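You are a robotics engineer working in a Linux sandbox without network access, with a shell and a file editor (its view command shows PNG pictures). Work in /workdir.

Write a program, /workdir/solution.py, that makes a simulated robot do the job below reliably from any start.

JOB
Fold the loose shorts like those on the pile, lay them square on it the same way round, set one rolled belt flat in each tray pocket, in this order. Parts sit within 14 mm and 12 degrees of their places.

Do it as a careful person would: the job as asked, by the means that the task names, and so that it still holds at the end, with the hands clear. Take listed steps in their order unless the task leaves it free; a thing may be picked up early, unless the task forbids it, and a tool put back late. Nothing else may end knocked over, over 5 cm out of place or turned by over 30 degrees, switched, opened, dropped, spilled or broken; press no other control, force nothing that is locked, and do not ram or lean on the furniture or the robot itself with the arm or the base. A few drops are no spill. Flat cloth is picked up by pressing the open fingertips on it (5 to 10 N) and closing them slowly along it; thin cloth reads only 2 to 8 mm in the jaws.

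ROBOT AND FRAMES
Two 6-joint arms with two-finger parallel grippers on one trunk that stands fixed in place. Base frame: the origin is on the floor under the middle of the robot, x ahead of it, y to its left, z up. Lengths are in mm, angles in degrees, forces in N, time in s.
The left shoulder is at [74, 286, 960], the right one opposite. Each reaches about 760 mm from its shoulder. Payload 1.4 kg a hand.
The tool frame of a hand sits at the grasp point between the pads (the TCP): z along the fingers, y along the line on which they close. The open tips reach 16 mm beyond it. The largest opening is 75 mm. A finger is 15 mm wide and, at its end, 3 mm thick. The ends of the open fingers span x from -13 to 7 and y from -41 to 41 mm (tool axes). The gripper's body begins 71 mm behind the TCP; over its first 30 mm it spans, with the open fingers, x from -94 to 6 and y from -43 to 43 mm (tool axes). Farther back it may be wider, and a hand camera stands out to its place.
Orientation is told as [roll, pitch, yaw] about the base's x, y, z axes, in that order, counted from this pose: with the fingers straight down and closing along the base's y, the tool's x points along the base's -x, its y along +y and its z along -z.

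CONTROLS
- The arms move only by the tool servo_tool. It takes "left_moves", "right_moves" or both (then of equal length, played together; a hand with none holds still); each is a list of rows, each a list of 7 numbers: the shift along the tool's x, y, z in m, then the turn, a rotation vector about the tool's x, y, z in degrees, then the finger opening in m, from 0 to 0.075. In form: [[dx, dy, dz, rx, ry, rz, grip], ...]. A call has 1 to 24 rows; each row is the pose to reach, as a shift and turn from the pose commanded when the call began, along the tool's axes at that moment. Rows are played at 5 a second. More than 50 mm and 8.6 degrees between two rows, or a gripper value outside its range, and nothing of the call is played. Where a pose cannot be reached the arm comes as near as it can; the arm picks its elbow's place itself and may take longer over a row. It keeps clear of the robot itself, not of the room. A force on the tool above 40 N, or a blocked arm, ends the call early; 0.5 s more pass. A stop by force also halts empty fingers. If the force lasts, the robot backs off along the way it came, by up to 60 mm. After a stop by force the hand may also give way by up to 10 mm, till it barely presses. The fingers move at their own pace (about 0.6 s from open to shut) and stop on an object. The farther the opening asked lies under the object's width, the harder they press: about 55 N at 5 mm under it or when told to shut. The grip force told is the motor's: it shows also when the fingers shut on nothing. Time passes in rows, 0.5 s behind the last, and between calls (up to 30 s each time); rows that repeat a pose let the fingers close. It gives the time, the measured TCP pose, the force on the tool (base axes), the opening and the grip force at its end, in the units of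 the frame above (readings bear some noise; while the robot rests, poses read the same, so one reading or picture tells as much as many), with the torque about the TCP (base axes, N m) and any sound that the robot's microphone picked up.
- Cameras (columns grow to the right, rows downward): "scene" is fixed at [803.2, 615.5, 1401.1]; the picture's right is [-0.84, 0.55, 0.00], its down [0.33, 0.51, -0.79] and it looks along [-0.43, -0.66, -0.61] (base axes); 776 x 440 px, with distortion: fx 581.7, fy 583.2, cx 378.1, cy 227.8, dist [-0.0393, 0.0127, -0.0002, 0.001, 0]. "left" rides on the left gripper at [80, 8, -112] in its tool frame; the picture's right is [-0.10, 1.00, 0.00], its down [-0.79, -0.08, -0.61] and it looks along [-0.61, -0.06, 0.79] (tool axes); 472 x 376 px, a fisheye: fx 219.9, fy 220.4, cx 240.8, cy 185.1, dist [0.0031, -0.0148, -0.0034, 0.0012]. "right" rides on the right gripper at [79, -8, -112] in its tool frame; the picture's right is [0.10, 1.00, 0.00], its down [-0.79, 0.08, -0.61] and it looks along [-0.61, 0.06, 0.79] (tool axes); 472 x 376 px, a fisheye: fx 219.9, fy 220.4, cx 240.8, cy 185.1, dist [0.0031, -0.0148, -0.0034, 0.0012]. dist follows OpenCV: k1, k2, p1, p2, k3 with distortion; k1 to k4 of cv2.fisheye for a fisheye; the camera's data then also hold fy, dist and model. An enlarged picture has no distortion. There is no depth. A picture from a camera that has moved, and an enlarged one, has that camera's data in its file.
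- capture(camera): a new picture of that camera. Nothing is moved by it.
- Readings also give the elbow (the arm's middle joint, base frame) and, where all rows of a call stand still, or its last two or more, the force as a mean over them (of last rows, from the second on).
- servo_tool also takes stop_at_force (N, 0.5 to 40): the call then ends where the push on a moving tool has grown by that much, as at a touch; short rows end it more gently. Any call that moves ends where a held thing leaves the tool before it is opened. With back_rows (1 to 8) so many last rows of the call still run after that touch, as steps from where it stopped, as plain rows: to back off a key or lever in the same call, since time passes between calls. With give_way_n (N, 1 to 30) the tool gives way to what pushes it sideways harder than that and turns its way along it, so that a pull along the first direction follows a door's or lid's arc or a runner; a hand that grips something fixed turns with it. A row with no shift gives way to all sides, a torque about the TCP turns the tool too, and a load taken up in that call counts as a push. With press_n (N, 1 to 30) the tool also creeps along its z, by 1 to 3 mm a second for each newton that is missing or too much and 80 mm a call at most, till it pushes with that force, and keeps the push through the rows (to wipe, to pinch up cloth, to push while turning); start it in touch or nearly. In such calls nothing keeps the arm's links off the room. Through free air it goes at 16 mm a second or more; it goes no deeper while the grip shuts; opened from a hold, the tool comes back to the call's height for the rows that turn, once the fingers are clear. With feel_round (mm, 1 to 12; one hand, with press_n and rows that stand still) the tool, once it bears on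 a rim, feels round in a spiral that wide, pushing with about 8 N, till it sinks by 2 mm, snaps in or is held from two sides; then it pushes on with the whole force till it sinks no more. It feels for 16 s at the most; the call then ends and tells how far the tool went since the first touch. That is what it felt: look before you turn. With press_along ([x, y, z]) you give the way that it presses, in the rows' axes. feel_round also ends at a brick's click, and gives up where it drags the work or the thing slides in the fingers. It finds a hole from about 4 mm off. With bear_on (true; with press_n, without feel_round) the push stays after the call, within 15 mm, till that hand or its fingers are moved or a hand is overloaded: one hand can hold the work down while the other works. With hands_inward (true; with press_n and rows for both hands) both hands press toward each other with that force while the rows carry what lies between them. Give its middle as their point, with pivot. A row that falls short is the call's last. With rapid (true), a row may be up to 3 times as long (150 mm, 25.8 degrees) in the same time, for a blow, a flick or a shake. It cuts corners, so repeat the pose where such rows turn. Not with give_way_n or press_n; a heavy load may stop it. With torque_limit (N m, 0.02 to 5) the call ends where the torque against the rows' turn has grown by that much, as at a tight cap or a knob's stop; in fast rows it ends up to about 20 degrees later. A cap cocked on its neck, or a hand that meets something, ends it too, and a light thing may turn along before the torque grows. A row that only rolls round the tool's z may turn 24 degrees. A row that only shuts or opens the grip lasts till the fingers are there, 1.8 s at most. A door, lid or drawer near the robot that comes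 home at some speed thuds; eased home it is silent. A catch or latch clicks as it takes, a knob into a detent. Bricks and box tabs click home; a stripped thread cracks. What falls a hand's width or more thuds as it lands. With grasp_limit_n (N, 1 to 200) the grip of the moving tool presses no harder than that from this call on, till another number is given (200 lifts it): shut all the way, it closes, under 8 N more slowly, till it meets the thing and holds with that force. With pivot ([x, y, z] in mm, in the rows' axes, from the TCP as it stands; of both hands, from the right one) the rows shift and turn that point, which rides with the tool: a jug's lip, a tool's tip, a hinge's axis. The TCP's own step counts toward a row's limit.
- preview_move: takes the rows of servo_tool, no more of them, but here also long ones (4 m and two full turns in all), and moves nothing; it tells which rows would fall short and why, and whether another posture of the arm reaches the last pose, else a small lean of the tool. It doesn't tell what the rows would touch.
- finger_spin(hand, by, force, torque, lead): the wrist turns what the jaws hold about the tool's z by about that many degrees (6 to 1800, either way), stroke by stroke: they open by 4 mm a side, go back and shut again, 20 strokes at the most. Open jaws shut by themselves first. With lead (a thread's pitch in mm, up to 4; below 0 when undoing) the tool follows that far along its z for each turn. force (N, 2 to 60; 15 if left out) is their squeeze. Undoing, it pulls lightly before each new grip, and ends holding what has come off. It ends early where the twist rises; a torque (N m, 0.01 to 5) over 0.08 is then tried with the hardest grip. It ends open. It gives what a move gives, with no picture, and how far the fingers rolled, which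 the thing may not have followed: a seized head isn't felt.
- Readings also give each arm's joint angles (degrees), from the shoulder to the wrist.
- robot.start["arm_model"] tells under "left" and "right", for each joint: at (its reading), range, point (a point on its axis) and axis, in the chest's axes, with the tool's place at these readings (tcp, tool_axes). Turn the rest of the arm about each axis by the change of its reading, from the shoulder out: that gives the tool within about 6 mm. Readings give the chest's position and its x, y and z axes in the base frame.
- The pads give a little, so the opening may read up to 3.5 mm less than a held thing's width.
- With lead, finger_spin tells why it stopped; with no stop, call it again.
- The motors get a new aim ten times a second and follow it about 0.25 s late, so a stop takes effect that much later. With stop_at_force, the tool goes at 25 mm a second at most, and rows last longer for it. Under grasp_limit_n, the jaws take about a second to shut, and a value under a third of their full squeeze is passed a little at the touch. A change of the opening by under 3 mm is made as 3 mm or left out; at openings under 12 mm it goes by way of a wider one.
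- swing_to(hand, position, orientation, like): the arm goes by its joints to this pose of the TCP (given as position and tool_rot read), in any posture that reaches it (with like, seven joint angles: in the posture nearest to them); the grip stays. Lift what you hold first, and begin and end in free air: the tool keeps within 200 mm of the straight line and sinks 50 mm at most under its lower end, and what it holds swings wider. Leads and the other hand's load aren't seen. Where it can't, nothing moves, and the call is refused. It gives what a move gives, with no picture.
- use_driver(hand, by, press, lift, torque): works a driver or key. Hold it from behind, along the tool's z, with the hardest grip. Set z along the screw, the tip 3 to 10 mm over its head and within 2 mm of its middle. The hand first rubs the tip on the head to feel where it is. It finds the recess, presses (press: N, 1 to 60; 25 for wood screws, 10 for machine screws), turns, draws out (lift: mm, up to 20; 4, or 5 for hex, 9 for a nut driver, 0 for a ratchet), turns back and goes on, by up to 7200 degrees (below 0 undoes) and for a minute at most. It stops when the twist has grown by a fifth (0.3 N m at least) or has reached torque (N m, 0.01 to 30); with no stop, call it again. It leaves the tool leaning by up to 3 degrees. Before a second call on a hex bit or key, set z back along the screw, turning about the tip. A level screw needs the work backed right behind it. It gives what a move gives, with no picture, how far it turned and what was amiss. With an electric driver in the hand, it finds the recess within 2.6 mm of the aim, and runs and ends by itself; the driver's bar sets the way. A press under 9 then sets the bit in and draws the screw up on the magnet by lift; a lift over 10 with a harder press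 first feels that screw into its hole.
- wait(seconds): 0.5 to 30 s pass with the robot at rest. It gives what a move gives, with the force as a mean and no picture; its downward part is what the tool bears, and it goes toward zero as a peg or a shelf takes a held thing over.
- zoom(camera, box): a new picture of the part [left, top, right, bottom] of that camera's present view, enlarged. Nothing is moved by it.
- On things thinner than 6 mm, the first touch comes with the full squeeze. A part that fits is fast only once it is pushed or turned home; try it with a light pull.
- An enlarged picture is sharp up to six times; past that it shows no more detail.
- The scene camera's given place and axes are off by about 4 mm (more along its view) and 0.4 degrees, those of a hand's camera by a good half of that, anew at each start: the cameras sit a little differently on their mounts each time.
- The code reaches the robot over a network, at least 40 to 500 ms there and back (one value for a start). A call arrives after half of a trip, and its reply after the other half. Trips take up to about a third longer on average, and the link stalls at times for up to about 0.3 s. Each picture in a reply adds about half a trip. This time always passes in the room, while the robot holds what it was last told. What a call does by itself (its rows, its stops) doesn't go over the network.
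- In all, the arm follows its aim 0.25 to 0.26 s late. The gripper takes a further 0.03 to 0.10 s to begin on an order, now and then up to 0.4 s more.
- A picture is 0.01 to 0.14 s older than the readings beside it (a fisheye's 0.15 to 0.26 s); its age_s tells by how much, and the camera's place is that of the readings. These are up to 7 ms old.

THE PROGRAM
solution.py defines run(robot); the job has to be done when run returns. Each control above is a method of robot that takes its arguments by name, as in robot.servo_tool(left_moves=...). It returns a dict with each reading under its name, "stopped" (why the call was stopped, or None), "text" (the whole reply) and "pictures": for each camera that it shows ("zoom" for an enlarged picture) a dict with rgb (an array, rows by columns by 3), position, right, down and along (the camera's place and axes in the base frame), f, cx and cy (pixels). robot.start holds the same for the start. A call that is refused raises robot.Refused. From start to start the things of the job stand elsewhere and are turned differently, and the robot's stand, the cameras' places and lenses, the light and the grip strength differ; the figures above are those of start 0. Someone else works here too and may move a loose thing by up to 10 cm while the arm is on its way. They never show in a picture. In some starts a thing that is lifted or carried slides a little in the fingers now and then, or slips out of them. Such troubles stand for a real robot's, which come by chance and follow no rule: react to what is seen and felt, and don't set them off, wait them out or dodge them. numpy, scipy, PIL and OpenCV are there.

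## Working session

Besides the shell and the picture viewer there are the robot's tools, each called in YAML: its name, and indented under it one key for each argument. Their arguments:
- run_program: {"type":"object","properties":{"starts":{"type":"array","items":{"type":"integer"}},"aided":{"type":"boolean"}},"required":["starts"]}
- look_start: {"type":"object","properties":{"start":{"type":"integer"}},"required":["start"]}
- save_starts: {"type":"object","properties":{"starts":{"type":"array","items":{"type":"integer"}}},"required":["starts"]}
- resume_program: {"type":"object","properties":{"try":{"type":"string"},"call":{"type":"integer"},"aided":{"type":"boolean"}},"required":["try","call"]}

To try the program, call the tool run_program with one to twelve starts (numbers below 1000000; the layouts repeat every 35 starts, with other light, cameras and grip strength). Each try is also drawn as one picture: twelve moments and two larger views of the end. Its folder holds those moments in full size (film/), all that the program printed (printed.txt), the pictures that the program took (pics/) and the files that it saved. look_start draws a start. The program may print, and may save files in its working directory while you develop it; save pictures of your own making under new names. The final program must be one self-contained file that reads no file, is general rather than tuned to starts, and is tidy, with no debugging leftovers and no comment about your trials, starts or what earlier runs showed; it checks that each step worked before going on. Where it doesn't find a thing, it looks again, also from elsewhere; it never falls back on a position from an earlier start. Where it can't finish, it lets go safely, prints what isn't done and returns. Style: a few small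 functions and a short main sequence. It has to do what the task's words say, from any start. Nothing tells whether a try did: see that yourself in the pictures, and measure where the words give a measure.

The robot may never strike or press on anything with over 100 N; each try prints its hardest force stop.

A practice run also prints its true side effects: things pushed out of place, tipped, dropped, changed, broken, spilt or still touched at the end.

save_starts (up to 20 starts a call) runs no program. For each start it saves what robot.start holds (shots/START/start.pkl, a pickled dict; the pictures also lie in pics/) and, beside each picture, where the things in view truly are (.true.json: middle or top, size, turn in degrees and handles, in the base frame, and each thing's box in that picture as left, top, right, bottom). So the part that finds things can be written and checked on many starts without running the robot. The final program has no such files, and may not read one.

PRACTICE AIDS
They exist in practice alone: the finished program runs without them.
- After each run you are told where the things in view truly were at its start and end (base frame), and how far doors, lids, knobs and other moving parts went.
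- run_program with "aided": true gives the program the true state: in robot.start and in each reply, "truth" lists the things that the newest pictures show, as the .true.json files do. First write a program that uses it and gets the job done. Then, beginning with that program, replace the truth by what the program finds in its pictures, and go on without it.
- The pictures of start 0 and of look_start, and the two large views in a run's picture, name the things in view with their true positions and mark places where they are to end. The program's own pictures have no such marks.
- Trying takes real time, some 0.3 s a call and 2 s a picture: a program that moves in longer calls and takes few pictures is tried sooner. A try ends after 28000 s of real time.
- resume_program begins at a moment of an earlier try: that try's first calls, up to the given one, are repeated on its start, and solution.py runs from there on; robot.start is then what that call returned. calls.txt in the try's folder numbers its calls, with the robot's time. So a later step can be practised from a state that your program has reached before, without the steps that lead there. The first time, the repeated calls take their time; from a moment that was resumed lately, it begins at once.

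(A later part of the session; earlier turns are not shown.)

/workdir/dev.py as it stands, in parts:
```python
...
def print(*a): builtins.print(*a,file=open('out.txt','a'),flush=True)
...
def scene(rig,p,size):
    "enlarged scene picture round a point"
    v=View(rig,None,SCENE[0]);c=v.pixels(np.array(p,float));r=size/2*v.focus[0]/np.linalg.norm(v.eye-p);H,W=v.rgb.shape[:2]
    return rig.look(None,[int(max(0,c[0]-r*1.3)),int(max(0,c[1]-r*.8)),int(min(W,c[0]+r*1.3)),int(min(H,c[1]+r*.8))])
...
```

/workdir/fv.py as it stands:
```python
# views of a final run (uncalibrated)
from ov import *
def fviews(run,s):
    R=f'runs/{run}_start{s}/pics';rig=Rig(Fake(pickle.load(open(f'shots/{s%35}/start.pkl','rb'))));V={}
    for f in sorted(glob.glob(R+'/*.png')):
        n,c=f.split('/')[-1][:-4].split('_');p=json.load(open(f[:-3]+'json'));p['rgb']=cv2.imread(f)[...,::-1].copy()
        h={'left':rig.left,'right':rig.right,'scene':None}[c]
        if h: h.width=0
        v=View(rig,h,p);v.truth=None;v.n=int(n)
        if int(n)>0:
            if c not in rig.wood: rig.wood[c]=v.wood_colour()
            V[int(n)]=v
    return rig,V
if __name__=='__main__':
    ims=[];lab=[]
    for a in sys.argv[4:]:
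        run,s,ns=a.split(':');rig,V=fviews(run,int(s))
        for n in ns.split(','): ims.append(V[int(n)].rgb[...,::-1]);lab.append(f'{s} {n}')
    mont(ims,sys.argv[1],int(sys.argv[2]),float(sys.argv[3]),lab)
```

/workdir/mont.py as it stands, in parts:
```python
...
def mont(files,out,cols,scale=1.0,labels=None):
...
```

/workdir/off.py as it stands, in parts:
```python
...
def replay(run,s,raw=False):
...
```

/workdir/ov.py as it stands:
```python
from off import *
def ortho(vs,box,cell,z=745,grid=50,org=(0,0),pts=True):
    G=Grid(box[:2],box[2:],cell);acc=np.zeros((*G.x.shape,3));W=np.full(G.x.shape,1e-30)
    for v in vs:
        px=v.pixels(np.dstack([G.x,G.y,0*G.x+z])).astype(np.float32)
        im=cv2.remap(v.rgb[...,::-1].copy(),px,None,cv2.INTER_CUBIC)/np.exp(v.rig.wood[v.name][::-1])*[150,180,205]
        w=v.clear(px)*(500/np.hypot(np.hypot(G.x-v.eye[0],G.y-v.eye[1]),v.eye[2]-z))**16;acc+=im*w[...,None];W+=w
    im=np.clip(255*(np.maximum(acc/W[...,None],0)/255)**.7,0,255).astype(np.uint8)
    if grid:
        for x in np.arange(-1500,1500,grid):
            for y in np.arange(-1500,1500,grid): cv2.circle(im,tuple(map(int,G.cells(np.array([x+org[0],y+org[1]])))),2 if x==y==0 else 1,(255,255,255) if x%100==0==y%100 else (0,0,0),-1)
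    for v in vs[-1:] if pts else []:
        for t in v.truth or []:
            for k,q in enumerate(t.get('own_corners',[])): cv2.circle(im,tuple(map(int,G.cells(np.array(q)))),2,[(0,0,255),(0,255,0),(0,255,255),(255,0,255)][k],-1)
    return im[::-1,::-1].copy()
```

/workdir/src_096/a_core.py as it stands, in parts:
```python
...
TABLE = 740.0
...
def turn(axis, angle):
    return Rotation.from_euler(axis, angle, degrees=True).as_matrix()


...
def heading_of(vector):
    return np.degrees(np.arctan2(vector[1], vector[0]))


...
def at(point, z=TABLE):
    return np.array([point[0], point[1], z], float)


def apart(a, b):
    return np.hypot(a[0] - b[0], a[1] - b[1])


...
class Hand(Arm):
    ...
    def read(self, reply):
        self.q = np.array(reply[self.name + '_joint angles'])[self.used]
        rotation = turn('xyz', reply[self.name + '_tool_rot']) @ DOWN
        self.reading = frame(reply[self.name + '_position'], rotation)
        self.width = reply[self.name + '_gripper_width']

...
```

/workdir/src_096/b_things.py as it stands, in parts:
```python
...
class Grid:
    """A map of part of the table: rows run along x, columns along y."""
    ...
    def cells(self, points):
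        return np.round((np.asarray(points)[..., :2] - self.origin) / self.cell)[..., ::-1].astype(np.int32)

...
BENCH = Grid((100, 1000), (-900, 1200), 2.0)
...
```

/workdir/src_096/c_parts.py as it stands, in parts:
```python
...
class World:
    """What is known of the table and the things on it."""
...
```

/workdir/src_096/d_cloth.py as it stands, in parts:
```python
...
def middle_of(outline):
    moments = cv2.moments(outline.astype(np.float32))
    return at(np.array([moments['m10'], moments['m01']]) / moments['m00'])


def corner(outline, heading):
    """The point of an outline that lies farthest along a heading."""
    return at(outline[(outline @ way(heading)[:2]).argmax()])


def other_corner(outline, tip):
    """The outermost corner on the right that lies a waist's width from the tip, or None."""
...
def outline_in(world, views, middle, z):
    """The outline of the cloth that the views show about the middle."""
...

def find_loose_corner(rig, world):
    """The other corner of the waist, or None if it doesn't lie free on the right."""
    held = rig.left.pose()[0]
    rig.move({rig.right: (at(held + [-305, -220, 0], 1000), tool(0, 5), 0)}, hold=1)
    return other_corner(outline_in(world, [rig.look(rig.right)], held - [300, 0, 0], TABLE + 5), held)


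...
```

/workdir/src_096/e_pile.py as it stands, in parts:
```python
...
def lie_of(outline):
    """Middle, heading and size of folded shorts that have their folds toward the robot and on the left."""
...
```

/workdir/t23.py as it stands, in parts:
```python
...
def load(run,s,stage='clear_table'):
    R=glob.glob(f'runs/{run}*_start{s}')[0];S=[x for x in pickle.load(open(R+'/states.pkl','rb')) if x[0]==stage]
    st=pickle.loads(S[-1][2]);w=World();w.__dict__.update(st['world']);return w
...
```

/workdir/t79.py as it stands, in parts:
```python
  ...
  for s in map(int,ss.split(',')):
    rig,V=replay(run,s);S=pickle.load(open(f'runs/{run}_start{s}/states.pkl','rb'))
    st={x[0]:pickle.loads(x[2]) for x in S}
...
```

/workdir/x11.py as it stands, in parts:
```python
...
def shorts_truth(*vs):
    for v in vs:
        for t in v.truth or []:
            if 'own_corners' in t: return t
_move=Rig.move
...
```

View /workdir/v/a.png

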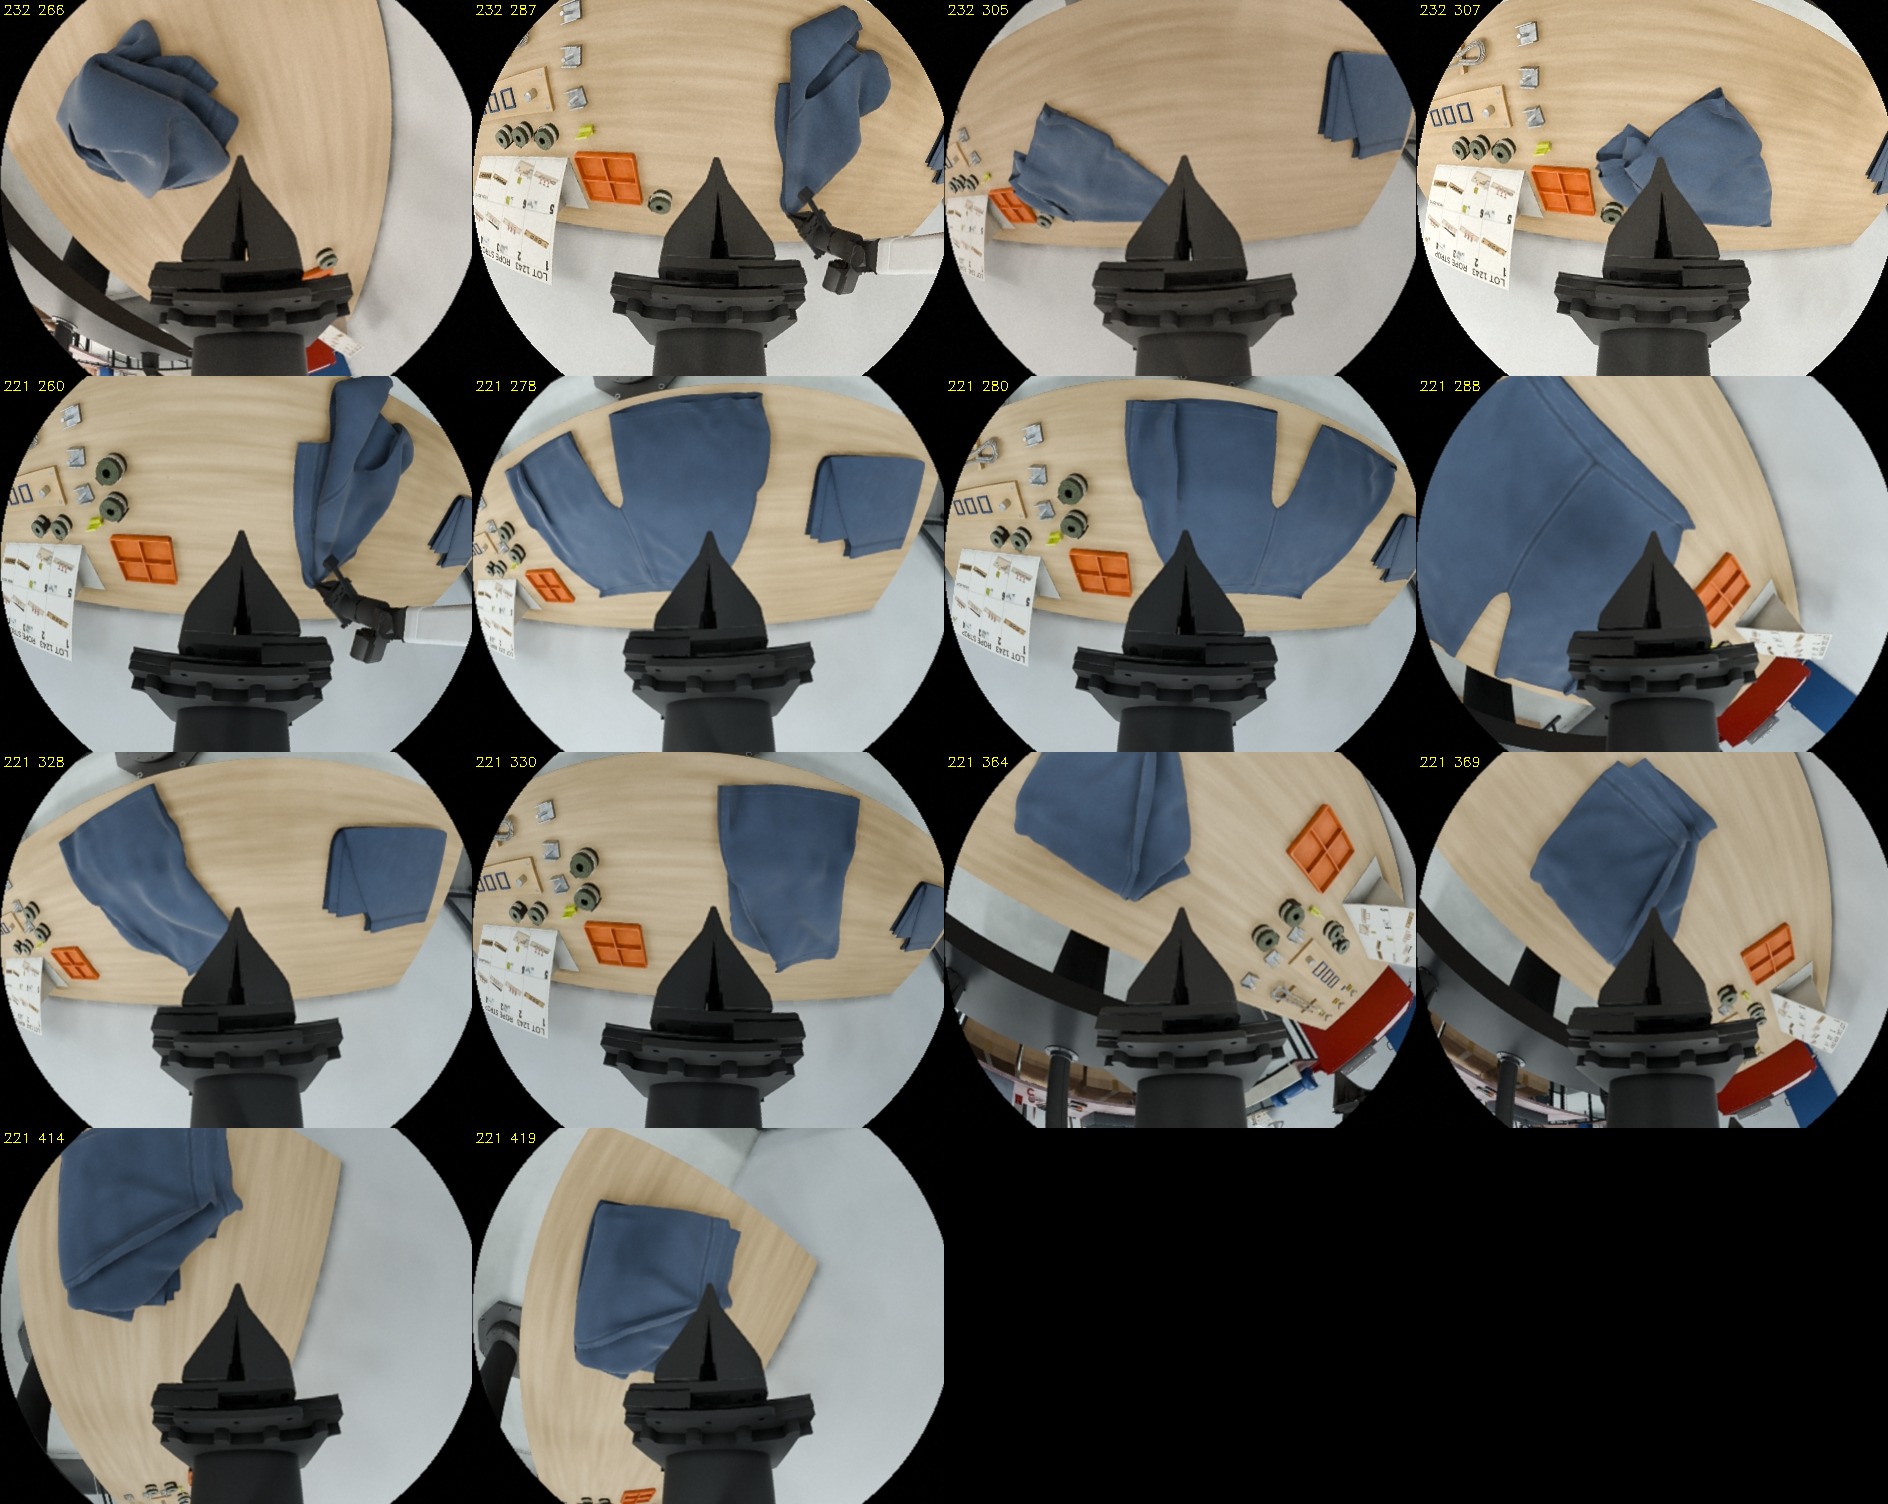

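```bash
cd /workdir; cat > fe.py <<'EOF'
# fe.py run starts : spread, packet, and result with the pile's outline, for final runs
from fv import *
ims=[];lab=[]
for s in map(int,sys.argv[2].split(',')):
    rig,V=fviews(sys.argv[1],s);L=[v for v in V.values() if v.name=='left'];R=[v for v in V.values() if v.name=='right']
    T=[t for t in json.load(open(glob.glob(f'shots/{s%35}/pics/*scene.true.json')[0])) if t['name'].startswith('folded') and t['centre'][2]>760] if 0 else None
    pairs=[(a,b) for a in L for b in R if b.n-a.n==2]
    if len(pairs)<2: continue
    after=[v for v in L if v.n>pairs[-1][0].n]
    w=World();w.pile_area=np.zeros(BENCH.x.shape,bool);c=(after[0].eye+after[1].eye)/2;w.pile=c
    o=outline_in(w,after[:2],c+[80,80,0],764);m,h,sz=lie_of(o);w.pile=m
    m2,h2,sz2=lie_of(outline_in(w,after[-2:],m,782))
    print(s,'pile',m[:2].round(),round(h,1),sz.round(),'result',((m2-m)@turn('z',h))[:2].round(),round(h2-h,1),(sz2-sz).round())
    y=(pairs[0][0].eye[1]+pairs[0][1].eye[1])/2
    ims.append(ortho(pairs[0],(150,790,y-370,y+370),2.0,744,0,pts=False))
    p=middle_of(outline_in(w,after[-4:-2],at((500,130)),754))
    ims.append(ortho(after[-4:-2],(p[0]-200,p[0]+200,p[1]-231,p[1]+231),1.25,754,0,pts=False))
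    box=(m[0]-200,m[0]+200,m[1]-231,m[1]+231);im=ortho(after[-2:],box,1.25,782,0,pts=False)[::-1,::-1].copy()
    cv2.polylines(im,[Grid(box[:2],box[2:],1.25).cells(o)],True,(0,0,255),1);ims.append(im[::-1,::-1].copy());lab+=[str(s)]*3
mont(ims,'v/a.png',6,.85,lab)
EOF
python3 fe.py 097 210,212,217,218,220,221,223,225,227,229,239
```

```text
210 pile [512. 590.] -4.4 [292. 312.] result [-1.  1.] 1.7 [-4. 27.]
212 pile [401. 690.] 4.4 [291. 311.] result [ 9. -4.] 2.0 [20.  9.]
217 pile [507. 600.] 10.2 [287. 319.] result [-5. -1.] 1.3 [-3. 26.]
218 pile [545. 717.] 15.2 [276. 313.] result [-4. -5.] -3.2 [11. 13.]
220 pile [523. 700.] 0.0 [282. 316.] result [-9. -3.] -5.0 [5. 9.]
221 pile [470. 663.] 8.8 [271. 297.] result [14. -1.] 3.6 [38. 31.]
223 pile [624. 650.] -1.7 [270. 298.] result [-18.  -8.] -5.8 [ 5. 17.]
225 pile [464. 770.] -3.0 [263. 297.] result [11.  7.] 2.7 [22.  1.]
227 pile [537. 712.] -11.6 [294. 317.] result [-17.  -1.] -5.4 [-6. 22.]
229 pile [513. 630.] 10.5 [277. 305.] result [-6. -2.] -1.3 [-3.  7.]
239 pile [548. 636.] -9.1 [288. 310.] result [-16.  -6.] -5.4 [-4. 21.]
```

View /workdir/v/a.png

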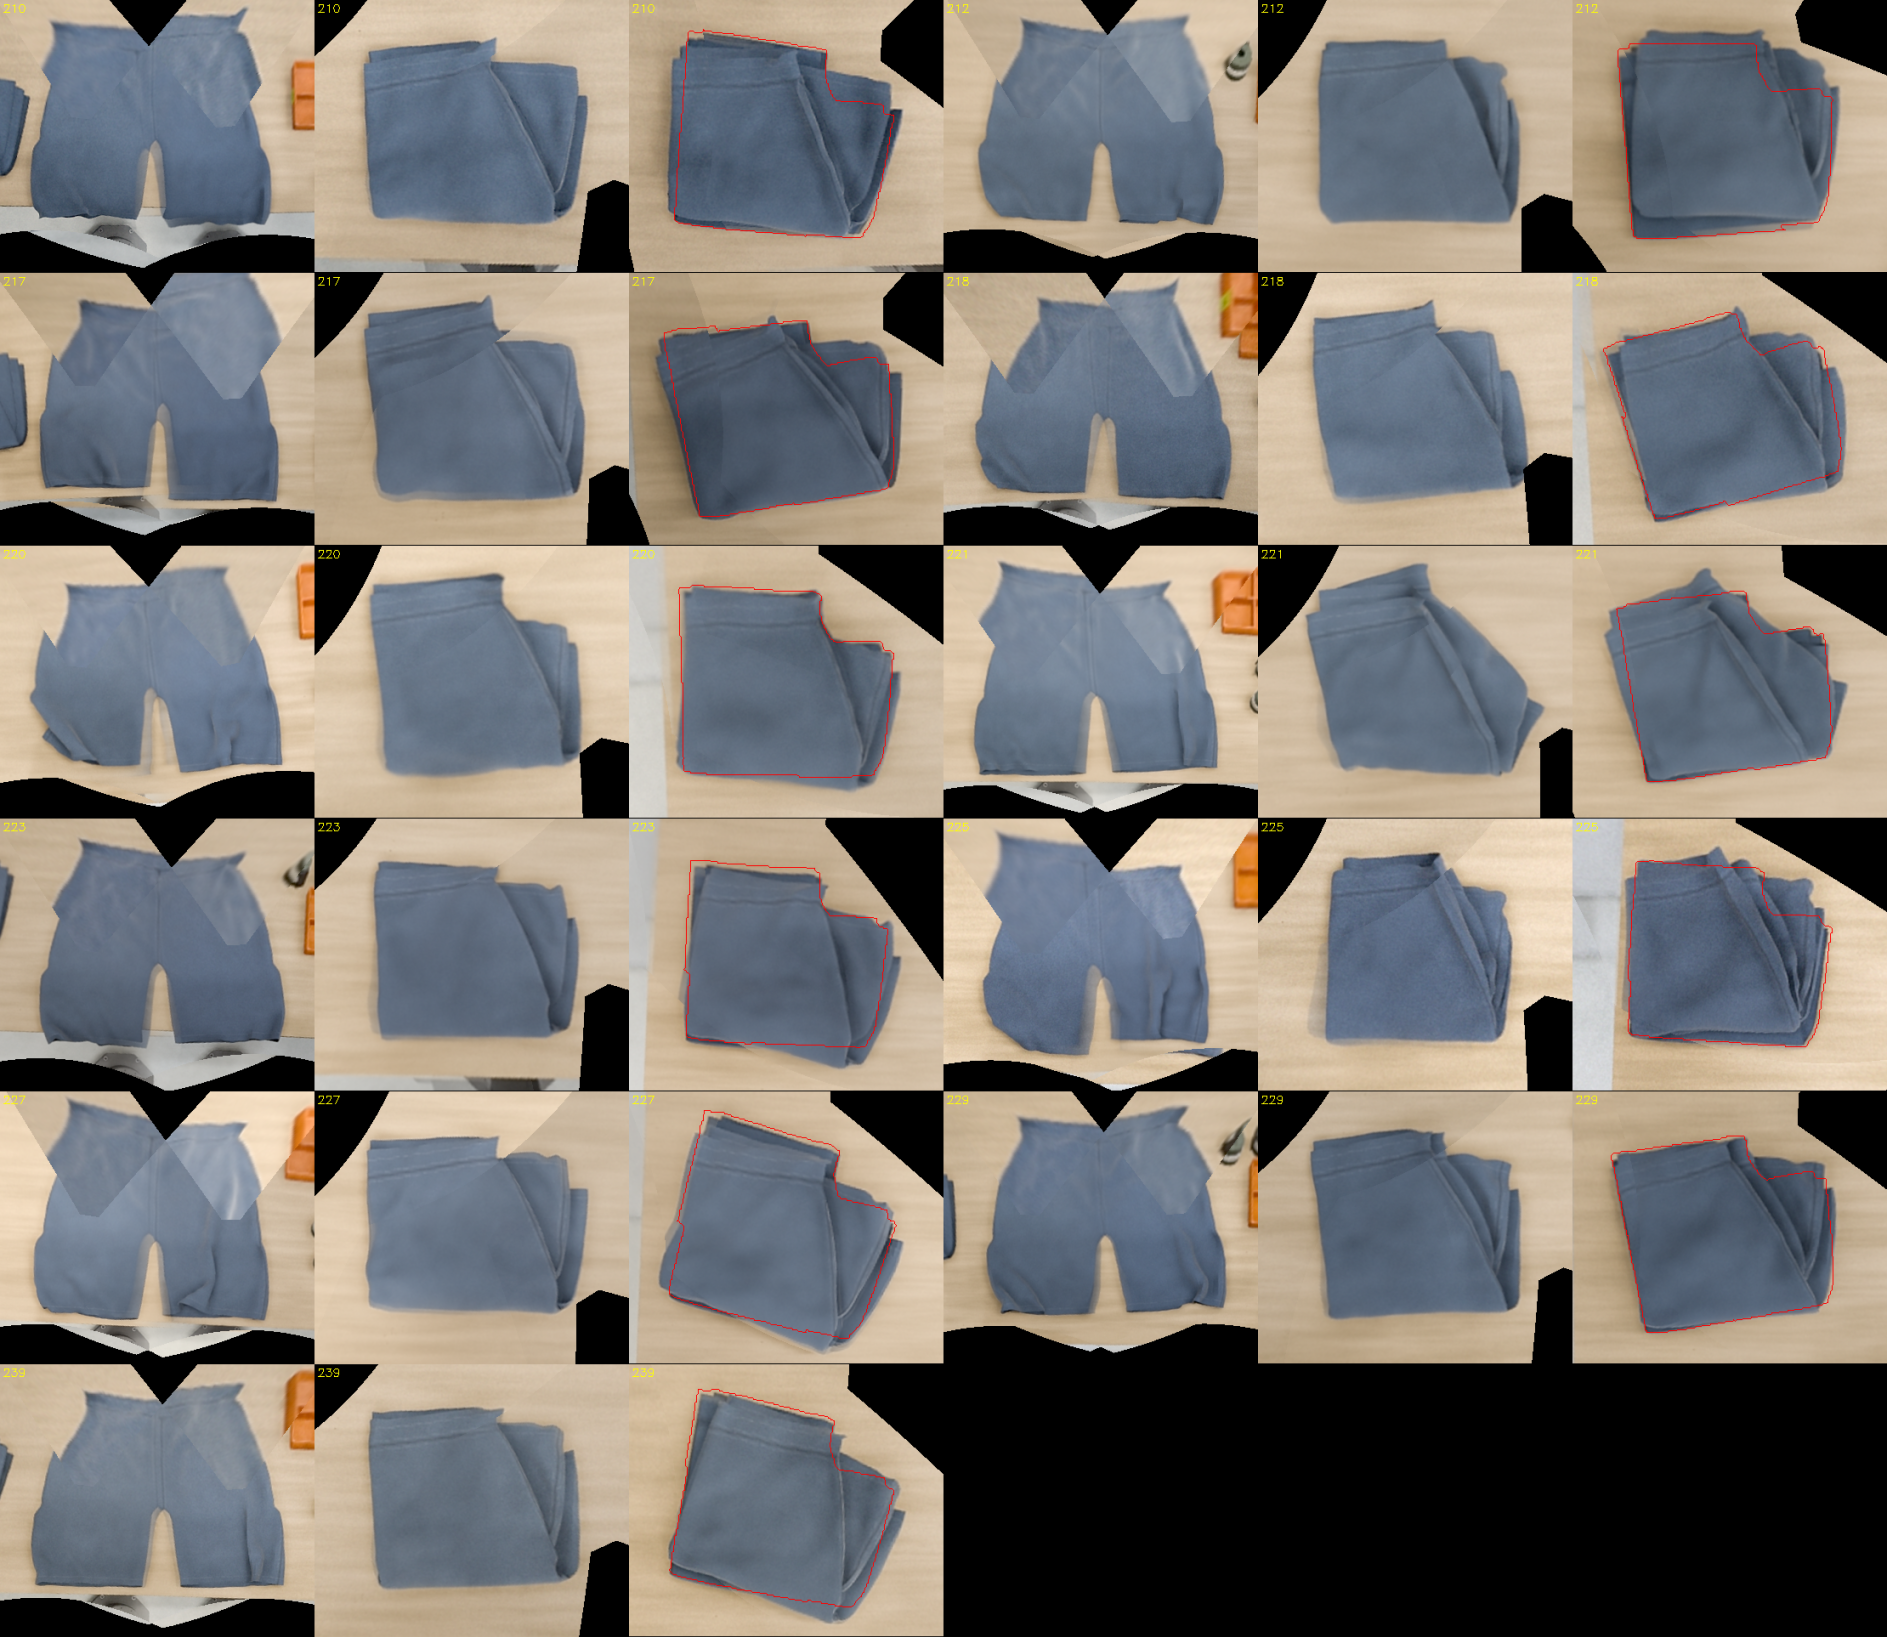

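```bash
cd /workdir; cat > fh.py <<'EOF'
from fv import *
ims=[];lab=[]
for s in map(int,sys.argv[2].split(',')):
    rig,V=fviews(sys.argv[1],s);L=[v for v in V.values() if v.name=='left'];R=[v for v in V.values() if v.name=='right']
    pairs=[(a,b) for a in L for b in R if b.n-a.n==2]
    a,b=pairs[1];ims.append(cv2.resize(b.rgb[10:260,170:440,::-1],None,fx=1.6,fy=1.6,interpolation=cv2.INTER_CUBIC));lab.append(f'{s} {pairs[0][1].n} {b.n}')
    print(s,[v.n for v in L if v.n>pairs[0][0].n][:4])
mont(ims,'v/a.png',4,1,lab)
EOF
python3 fh.py 097 210,212,217,218,220,221,223,225,227,229,239; python3 - <<'EOF'
L=open('/workdir/runs/097_start221/calls.txt').read().split('\n')
print(' | '.join(l.replace(' s ',' ').replace('servo_tool','') for l in L[255:345]))
EOF
```

```text
210 [264, 310, 336, 341]
212 [288, 331, 356, 362]
217 [288, 328, 354, 359]
218 [292, 332, 358, 363]
220 [269, 314, 342, 347]
221 [288, 328, 354, 359]
223 [342, 385, 424, 429]
225 [327, 370, 395, 400]
227 [301, 343, 369, 374]
229 [244, 285, 326, 331]
239 [302, 344, 383, 389]
256 379.4  | 257 380.6  | 258 381.8  | 259 383.0  | 260 384.6  | 261 386.8  | 262 389.8  | 263 391.4  | 264 392.6  | 265 394.2  | 266 395.8  | 267 397.0  | 268 398.2  | 269 399.8  | 270 402.1  | 271 410.1  | 272 411.7  | 273 413.7  | 274 417.4  | 275 419.1  | 276 420.7  | 277 422.9  | 278 426.9  | 279 428.5  | 280 433.5  | 281 436.1  | 282 441.2  | 283 442.6  | 284 444.5  | 285 445.5  | 286 447.4 swing_to | 287 450.5  | 288 451.8 wait | 289 452.1 capture | 290 453.5 wait | 291 453.8 capture | 292 456.8  | 293 458.2  | 294 459.4  | 295 461.4  | 296 462.8  | 297 464.0  | 298 466.6  | 299 468.7  | 300 470.1  | 301 471.7  | 302 475.3  | 303 480.0  | 304 481.4  | 305 484.0  | 306 485.2  | 307 486.2  | 308 487.8 swing_to | 309 489.0  | 310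 490.6 swing_to | 311 491.6  | 312 492.9 wait | 313 493.2 capture | 314 494.4  | 315 495.6 swing_to | 316 496.6  | 317 497.9 wait | 318 498.2 capture | 319 499.5  | 320 501.4 swing_to | 321 502.4  | 322 503.8 wait | 323 504.1 capture | 324 505.2  | 325 506.4 swing_to | 326 507.5  | 327 508.8 wait | 328 509.1 capture | 329 511.6 swing_to | 330 512.9  | 331 514.3  | 332 515.5  | 333 517.6  | 334 520.2  | 335 522.2  | 336 523.6  | 337 528.1  | 338 529.3  | 339 531.1 swing_to | 340 532.5 wait | 341 532.8 capture | 342 535.1  | 343 536.3  | 344 537.3 swing_to | 345 538.6 wait
```

View /workdir/v/a.png

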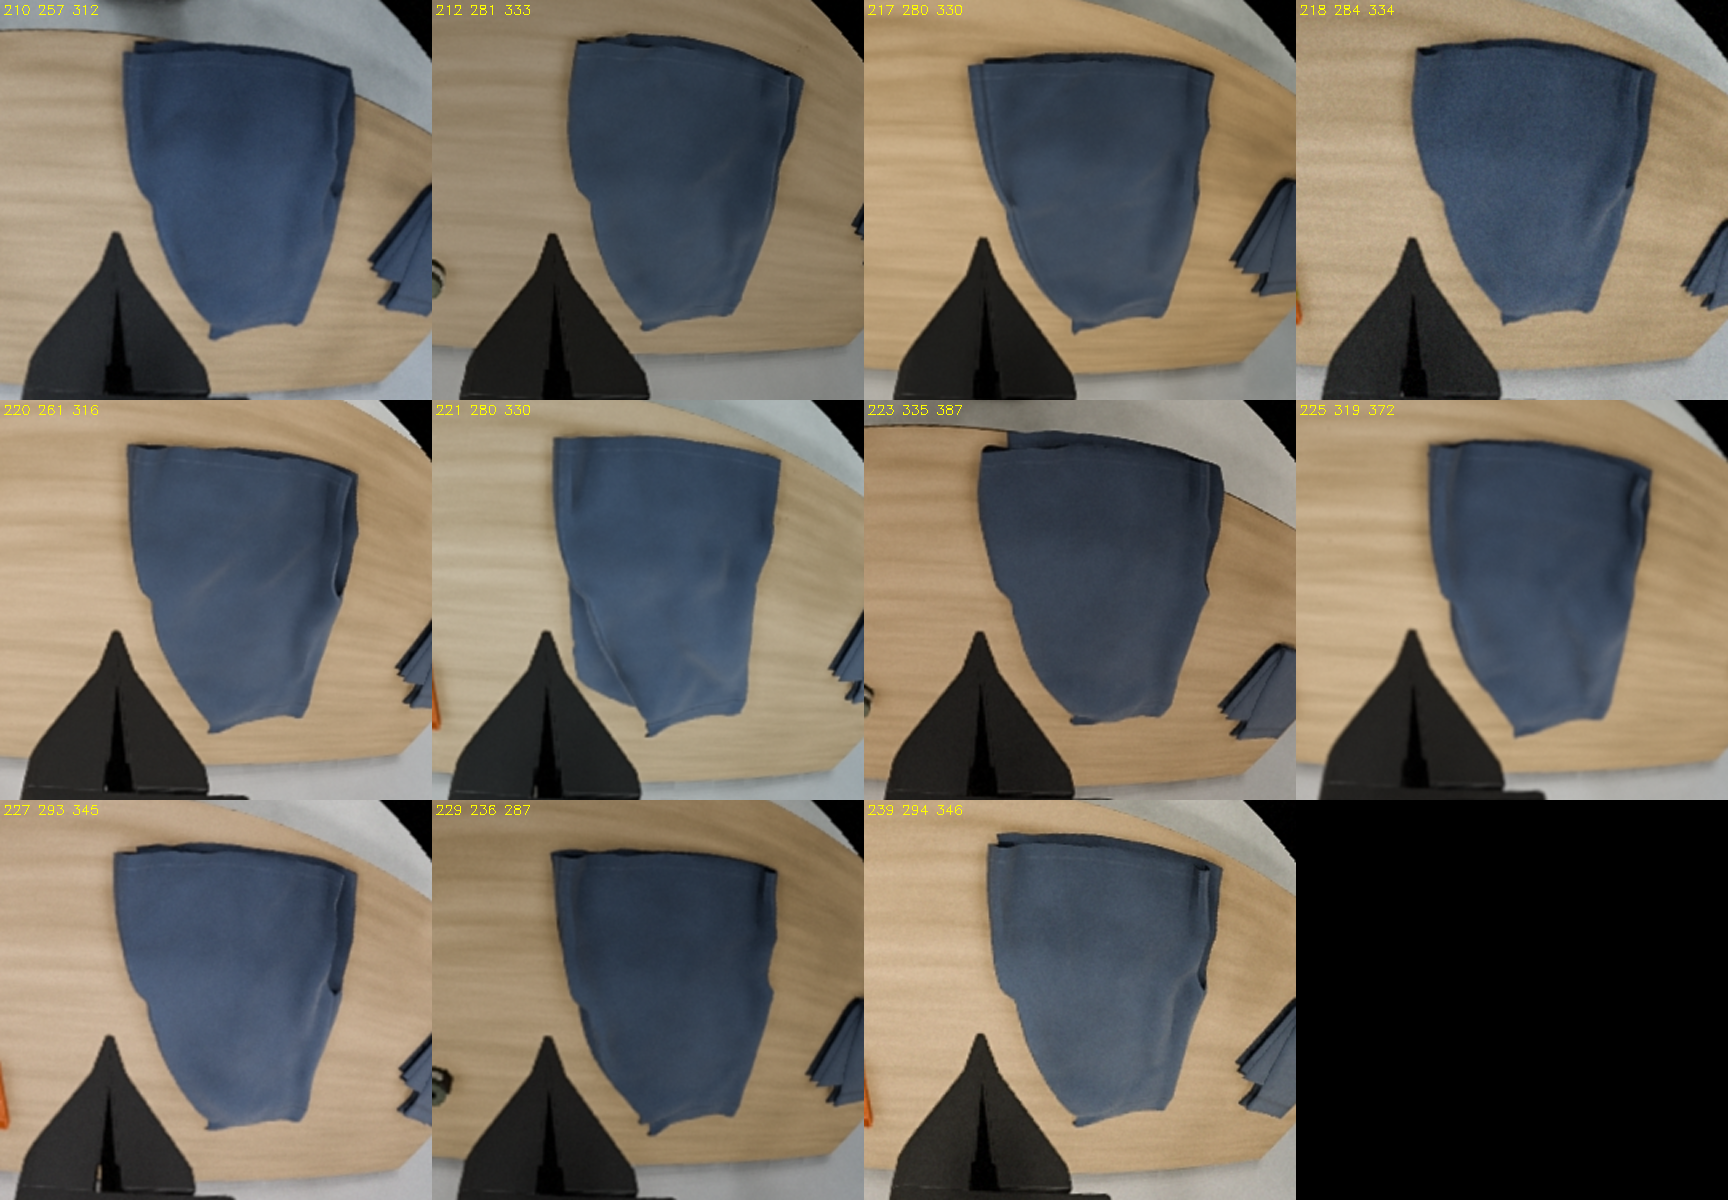

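```bash
cd /workdir; python3 - <<'EOF'
import glob,re
for d in sorted(glob.glob('runs/09[2-6]_start*')):
    try: t=open(d+'/out.txt').read()
    except: continue
    st=re.split(r'== (\w+) t',t);D=dict(zip(st[1::2],st[2::2]));o=d[5:]
    for k in ('take_corner','catch_corner','take_spine'):
        P=re.findall(r'pinch \( (\w)\w+ \[.*?\n      w (\S+) (\S+)',D.get(k,''))
        o+=' | '+' '.join(h+(l if h=='l' else r) for h,l,r in P)
    print(o)
EOF
grep -n "def retake_corner" -A32 src_094/d_cloth.py; grep -n "def ridge" -A22 src_094/d_cloth.py;  grep -n "def inside_of" -A12 src_094/d_cloth.py
```

```text
092_start109 | l3.0 | r3.4 | r1.9 r3.6 l6.3
092_start42 | l3.5 | r3.4 | 
092_start43 | l3.1 | r4.4 | r1.9 r4.2 l5.0
092_start45 | l2.3 | r6.2 | r2.0 r4.3 l5.1
092_start46 | l2.4 | r5.1 | r1.9 r3.5 l8.4
092_start50 | l3.0 | r4.2 | r0.0 r3.4 l6.1
093_start144 | l3.5 | r4.1 | r0.0 r3.7 l7.1
093_start51 | l2.7 | r3.8 | r2.0 r3.6 l5.9
093_start52 | l3.4 | r4.1 | r0.0 r7.6 l7.4
093_start54 | l2.6 | r2.5 | r2.0 r3.8 l5.1
093_start55 | l3.2 | r3.8 | r1.9 r3.7 l8.2
093_start57 | l3.1 | r3.6 | r2.0 r3.6 l5.3
093_start58 | l2.4 | r3.3 | r2.4 r4.4 l8.6
093_start59 | l2.4 | r2.5 | r0.0 r3.4 l8.4
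093_start60 | l3.5 | r4.3 | r0.0 r8.1 l5.1
093_start61 | l3.8 | r3.8 | r0.7 r4.7 l4.9
093_start63 | l2.7 | r4.6 | r1.9 r4.2 l4.9
093_start77 | l2.3 | r2.7 | r1.9 r4.2 l4.9
094_start64 | l2.5 | r3.4 | 
094_start67 | l2.3 |  | r2.9 r4.2 l6.5
094_start68 | l3.4 | r5.0 | r0.0 r4.2 l4.8
094_start70 | l3.4 |  | 
094_start71 | l2.4 |  | 
094_start72 | l2.5 | r4.3 | r0.4 r4.0 l7.6
094_start73 | l2.4 |  | 
094_start76 | l2.5 | r2.5 | 
094_start78 | l3.4 | r36.0 r36.4 r36.0 | 
094_start89 | l2.3 | r1.9 | 
094_start90 | l3.4 | r2.0 | 
094_start95 | l2.4 | r36.2 r36.0 r35.7 | 
095_start100 | l2.2 | r4.6 | r1.8 r5.5 l5.0
095_start101 | l2.5 | r3.2 | r2.5 r4.3 l5.0
095_start104 | l2.6 | r3.4 | r2.2 r4.2 l7.4
095_start110 | l2.4 | r8.6 | r1.8 r4.2 l6.6
095_start130 | l2.3 | r4.0 | r1.7 r4.3 l7.6
095_start79 | l2.5 | r2.7 | r2.5 r4.0 l7.2
095_start82 | l3.4 | r3.7 | r2.2 r4.2 l8.2
095_start83 | l2.5 | r3.6 | r0.0 r4.2 l6.3
095_start84 | l2.3 | r4.9 | r0.0 r3.4 l4.9
095_start88 | l2.5 | r8.0 | r3.4 r6.5 l5.1
095_start91 | l2.4 | r4.0 | r0.0 r3.6 l7.7
095_start97 | l2.5 | r2.9 | r1.8 r4.0 l6.8
096_start105 | l2.4 | r8.2 | r2.2 r4.2 l5.0
096_start106 | l3.5 | r4.2 | r1.8 r3.6 l6.5
096_start108 | l3.6 | r5.0 | r2.2 r3.6 l4.7
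096_start111 | l3.5 | r5.0 | r0.0 r4.2 l7.5
096_start119 | l3.5 | r2.3 | r2.2 r4.2 l4.9
096_start126 | l3.1 | r3.4 | r2.0 r3.7 l4.8
096_start135 | l3.5 | r2.8 | r2.1 r4.2 l7.4
096_start145 | l2.7 | r2.7 | r0.0 r3.1 l8.6
096_start146 | l2.5 | r7.9 | r3.5 r4.1 l6.8
096_start154 | l2.4 | r4.1 | r3.1 r7.5 l6.8
096_start165 | l2.4 | r3.4 | r0.0 r4.0 l4.8
096_start179 | l2.4 | r2.7 | r0.0 r3.9 l4.8
257:def retake_corner(rig, world):
258-    """The left hand takes badly spread or folded shorts by a corner of the waist: the left one, if both show."""
259-    left = rig.left
260-    for _ in range(TRIES):
261-        outline = outline_below(rig, world, world.waist + [-170, 60, 0], TABLE + 5)
262-        far = corner(outline, -15)
263-        tip = other_corner(outline, far, 1) if np.ptp(outline[:, 0]) > 380 else None
264-        if tip is None:
265-            point, heading, world.ridge = inside_of(outline, far), left.bearing(far), 55
266-        else:
267-            point, heading, world.ridge = inside_of(outline, tip), heading_of(far - tip) + 72, 108
268-        if pinch(rig, left, point, tool(heading, left.tilt_for(point, 16) + 4), 36):
269-            rig.move({left: (at(point, 850), tool(heading, left.tilt_for(point, 40)))}, step=25, load=1)
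270-            return
271-    raise Trouble('the corner of the waist could not be pinched')
272-
273-
274-def draw_out(rig, world):
275-    """The left hand lifts the shorts till they fall open, and draws them along the table."""
276-    left, y, roll = rig.left, np.clip(world.waist[1] + 100, 90, 170), world.ridge - 60
277-
278-    def poses(stations):
279-        return {left: [(place, tool(-15, tilt, roll + more)) for place, tilt, more in stations]}
280-
281-    end = np.array([700, y, 775])
282-    rig.move(poses([((520, (left.goal[0][1] + y) / 2, 1100), 70, 15), ((450, y, 1420), 105, 10)]), hold=2, load=3.5)
283-    check_hold(left)
284-    rig.move(poses([((330, y, 1290), 85, 5), ((330, y, 1130), 55, 0)]), step=30, load=2.5)
285-    rig.move(poses([((520, y, 880), 40, 0), (end, left.tilt_for(end), 0)]), step=30, load=0.5)
286-    check_hold(left)
287-
288-
289-def catch_corner(rig, world):
52:def inside_of(outline, tip):
53-    """The point on the cloth just inside a corner."""
54-    flanks = outline[abs(apart(outline.T, tip) - 25) < 2]
55-    return tip + 13 * way(heading_of(flanks.mean(0) - tip[:2]))
56-
57-
58-def rim(outline, point, heading):
59-    """Where the line from a point along a heading leaves the outline."""
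60-    along, across = ((outline - point[:2]) @ turn('z', heading)[:2, :2]).T
61-    return at(point) + along[abs(across) < abs(across).min() + 5].max() * way(heading)
62-
63-
64-def crotch_of(outline):
```

```bash
cd /workdir; cat > t80.py <<'EOF'
from fv import *
import re
def strip(outline,tip,edge):
    along,across=((outline-tip[:2])@turn('z',edge)[:2,:2]).T
    return across[(along<-14)&(along>-30)].min(initial=200)
rows=[];ims=[];lab=[]
for d in sorted(glob.glob('runs/09[2356]_start*')):
    run,s=d[5:8],int(d.split('start')[1])
    rig,V=replay(run,s);S=pickle.load(open(d+'/states.pkl','rb'));st={x[0]:pickle.loads(x[2]) for x in S}
    W=[v for v in V if 'find_loose' in v.e['tag']]
    if not W: continue
    w=World();w.__dict__.update(st['catch_corner']['world']);v=W[0];held=v.e['pose']['left'][0]
    o=outline_in(w,[v],held-[300,0,0],TABLE+5);tip=other_corner(o,held)
    if tip is None: print(run,s,'none');continue
    edge=heading_of(held-tip);t=open(d+'/out.txt').read().split('== catch_corner')[1];wd=re.findall(r'\n      w \S+ (\S+)',t)[0]
    T=[t for t in v.truth if 'own_corners' in t][0];c=min(T['own_corners'],key=lambda q:apart(q,tip))
    rows.append((strip(o,tip,edge),run,s,wd,edge,(at(c)-tip)@turn('z',edge),ortho([v],(tip[0]-90,tip[0]+90,tip[1]-40,tip[1]+120),1,745,0)))
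for s in (210,212,217,218,220,221,223,225,227,229,232,239):
    rig,V=fviews('097',s);L=[v for v in V.values() if v.name=='left'];R=[v for v in V.values() if v.name=='right']
    a=[a for a in L for b in R if b.n-a.n==2][0];v=[v for v in R if v.n<a.n][-1]
    w=World();w.pile_area=np.zeros(BENCH.x.shape,bool);w.pile=v.eye;held=at((700,v.eye[1]+228))
    o=outline_in(w,[v],held-[300,0,0],TABLE+5);tip=other_corner(o,held)
    if tip is None: print(s,'none');continue
    edge=heading_of(held-tip);rows.append((strip(o,tip,edge),'097',s,'?',edge,np.zeros(3),ortho([v],(tip[0]-90,tip[0]+90,tip[1]-40,tip[1]+120),1,745,0)))
rows.sort(key=lambda r:r[0])
print(' | '.join('%.0f %s:%d w%s'%r[:4] for r in rows));E=np.array([r[5] for r in rows if r[1]!='097']);print(E.mean(0),E.std(0))
mont([r[-1] for r in rows[:24]],'v/a.png',8,1.4,['%.0f %s:%d w%s'%r[:4] for r in rows])
EOF
python3 t80.py
```

```text
092 42 none
096 165 none
225 none
232 none
35 093:54 w2.5 | 41 097:220 w? | 42 097:227 w? | 43 097:223 w? | 44 093:61 w3.8 | 48 093:52 w4.1 | 48 093:59 w2.5 | 49 096:111 w5.0 | 56 096:119 w2.3 | 59 097:229 w? | 61 095:79 w2.7 | 61 097:221 w? | 63 095:83 w3.6 | 65 097:212 w? | 66 095:100 w4.6 | 69 095:101 w3.2 | 73 093:58 w3.3 | 74 096:154 w4.1 | 75 096:135 w2.8 | 75 096:106 w4.2 | 78 093:51 w3.8 | 79 095:104 w3.4 | 80 097:239 w? | 81 093:57 w3.6 | 81 093:63 w4.6 | 85 095:84 w4.9 | 86 096:179 w2.7 | 88 096:145 w2.7 | 88 095:110 w8.6 | 92 092:50 w4.2 | 94 092:45 w6.2 | 95 092:43 w4.4 | 97 095:130 w4.0 | 99 093:55 w3.8 | 100 095:88 w8.0 | 100 096:146 w7.9 | 101 093:144 w4.1 | 101 093:60 w4.3 | 109 095:82 w3.7 | 113 095:97 w2.9 | 115 096:105 w8.2 | 120 097:210 w? | 120 092:46 w5.1 | 123 093:77 w2.7 | 123 097:217 w? | 166 096:108 w5.0 | 172 095:91 w4.0 | 179 096:126 w3.4 | 186 097:218 w? | 200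 092:109 w3.4
[ 0.93 -4.47  0.  ] [2.91 2.46 0.  ]
```

View /workdir/v/a.png

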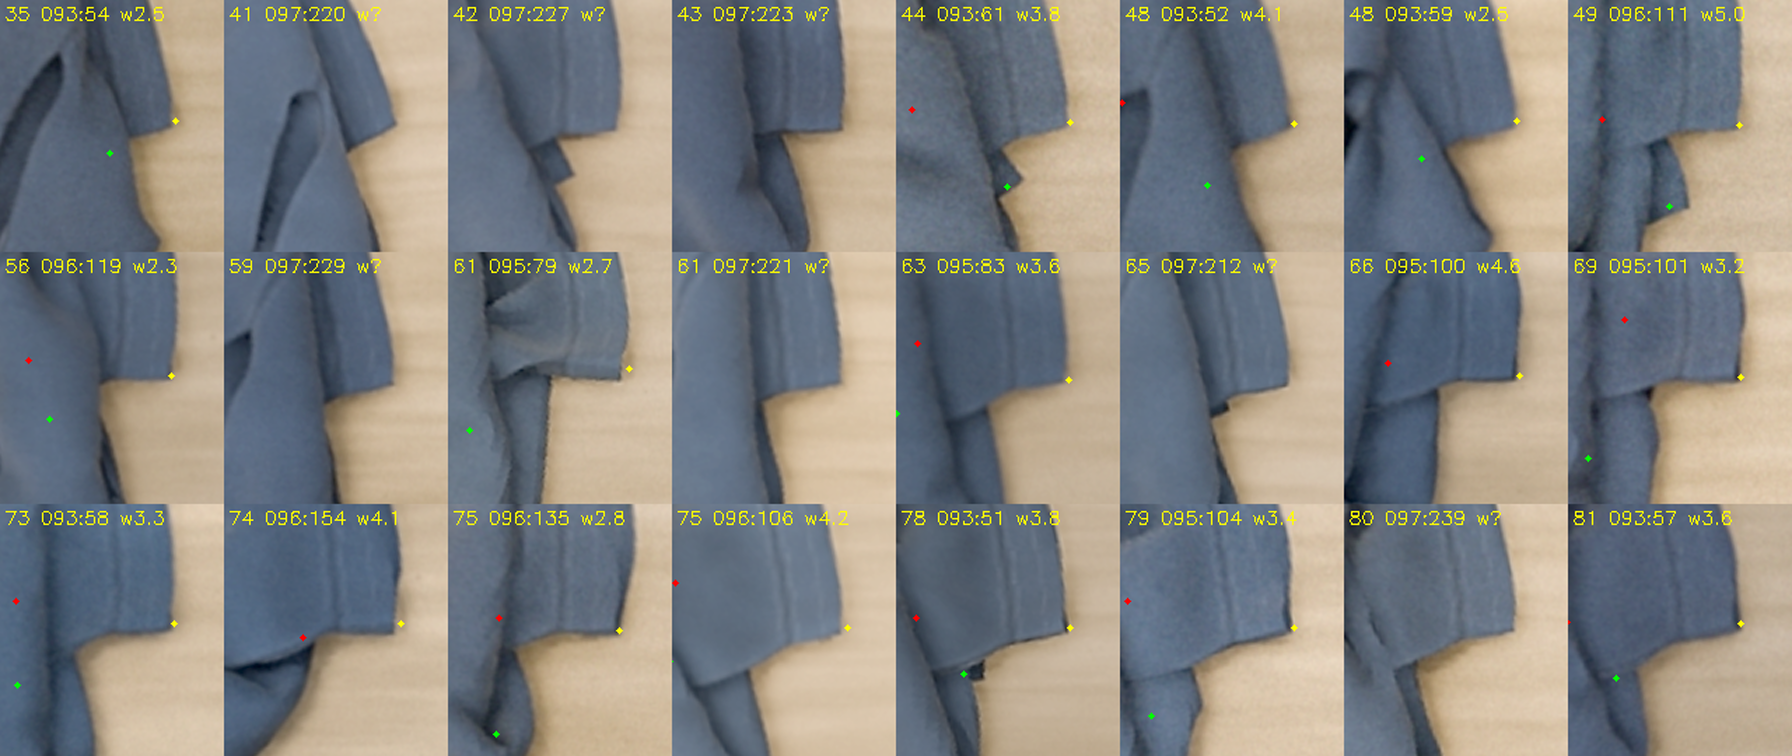

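```bash
cd /workdir; cat > t81.py <<'EOF'
from fv import *
def strip(outline,tip,edge):
    along,across=((outline-tip[:2])@turn('z',edge)[:2,:2]).T
    return across[(along<-14)&(along>-30)].min(initial=200)
ims=[];lab=[]
for run,s in (('096',165),('092',42)):
    rig,V=replay(run,s)
    for v in [v for v in V if 'find_loose' in v.e['tag']]:
        held=v.e['pose']['left'][0];ims.append(ortho([v],(150,740,held[1]-220,held[1]+220),1.5,745,0));lab.append(f'{s}')
for s in (225,232):
    rig,V=fviews('097',s);L=[v for v in V.values() if v.name=='left'];R=[v for v in V.values() if v.name=='right']
    a=[a for a in L for b in R if b.n-a.n==2][0];n0=[v.n for v in L if v.n<a.n][-1]
    for v in [v for v in R if n0<v.n<a.n]:
        held=at((700,v.eye[1]+228));ims.append(ortho([v],(150,740,held[1]-220,held[1]+220),1.5,745,50));lab.append(f'{s}')
        w=World();w.pile_area=np.zeros(BENCH.x.shape,bool);w.pile=v.eye;o=outline_in(w,[v],held-[300,0,0],TABLE+5)
        far=corner(o,0)
        for dy in (0,20,40,60):
            h=held+[0,dy,0];tip=other_corner(o,h)
            if tip is not None: print(s,v.n,dy,tip,strip(o,tip,heading_of(h-tip)))
mont(ims,'v/a.png',5,1.25,lab)
EOF
python3 t81.py
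```

```text
225 300 20 [400.  66. 740.] 38.20171486178975
225 300 40 [400.  66. 740.] 39.82414533143764
225 300 60 [400.  66. 740.] 41.48517179662561
232 287 20 [408.  80. 740.] 22.96632563863814
232 287 40 [408.  80. 740.] 23.96880344033559
232 287 60 [408.  80. 740.] 24.844207330503046
```

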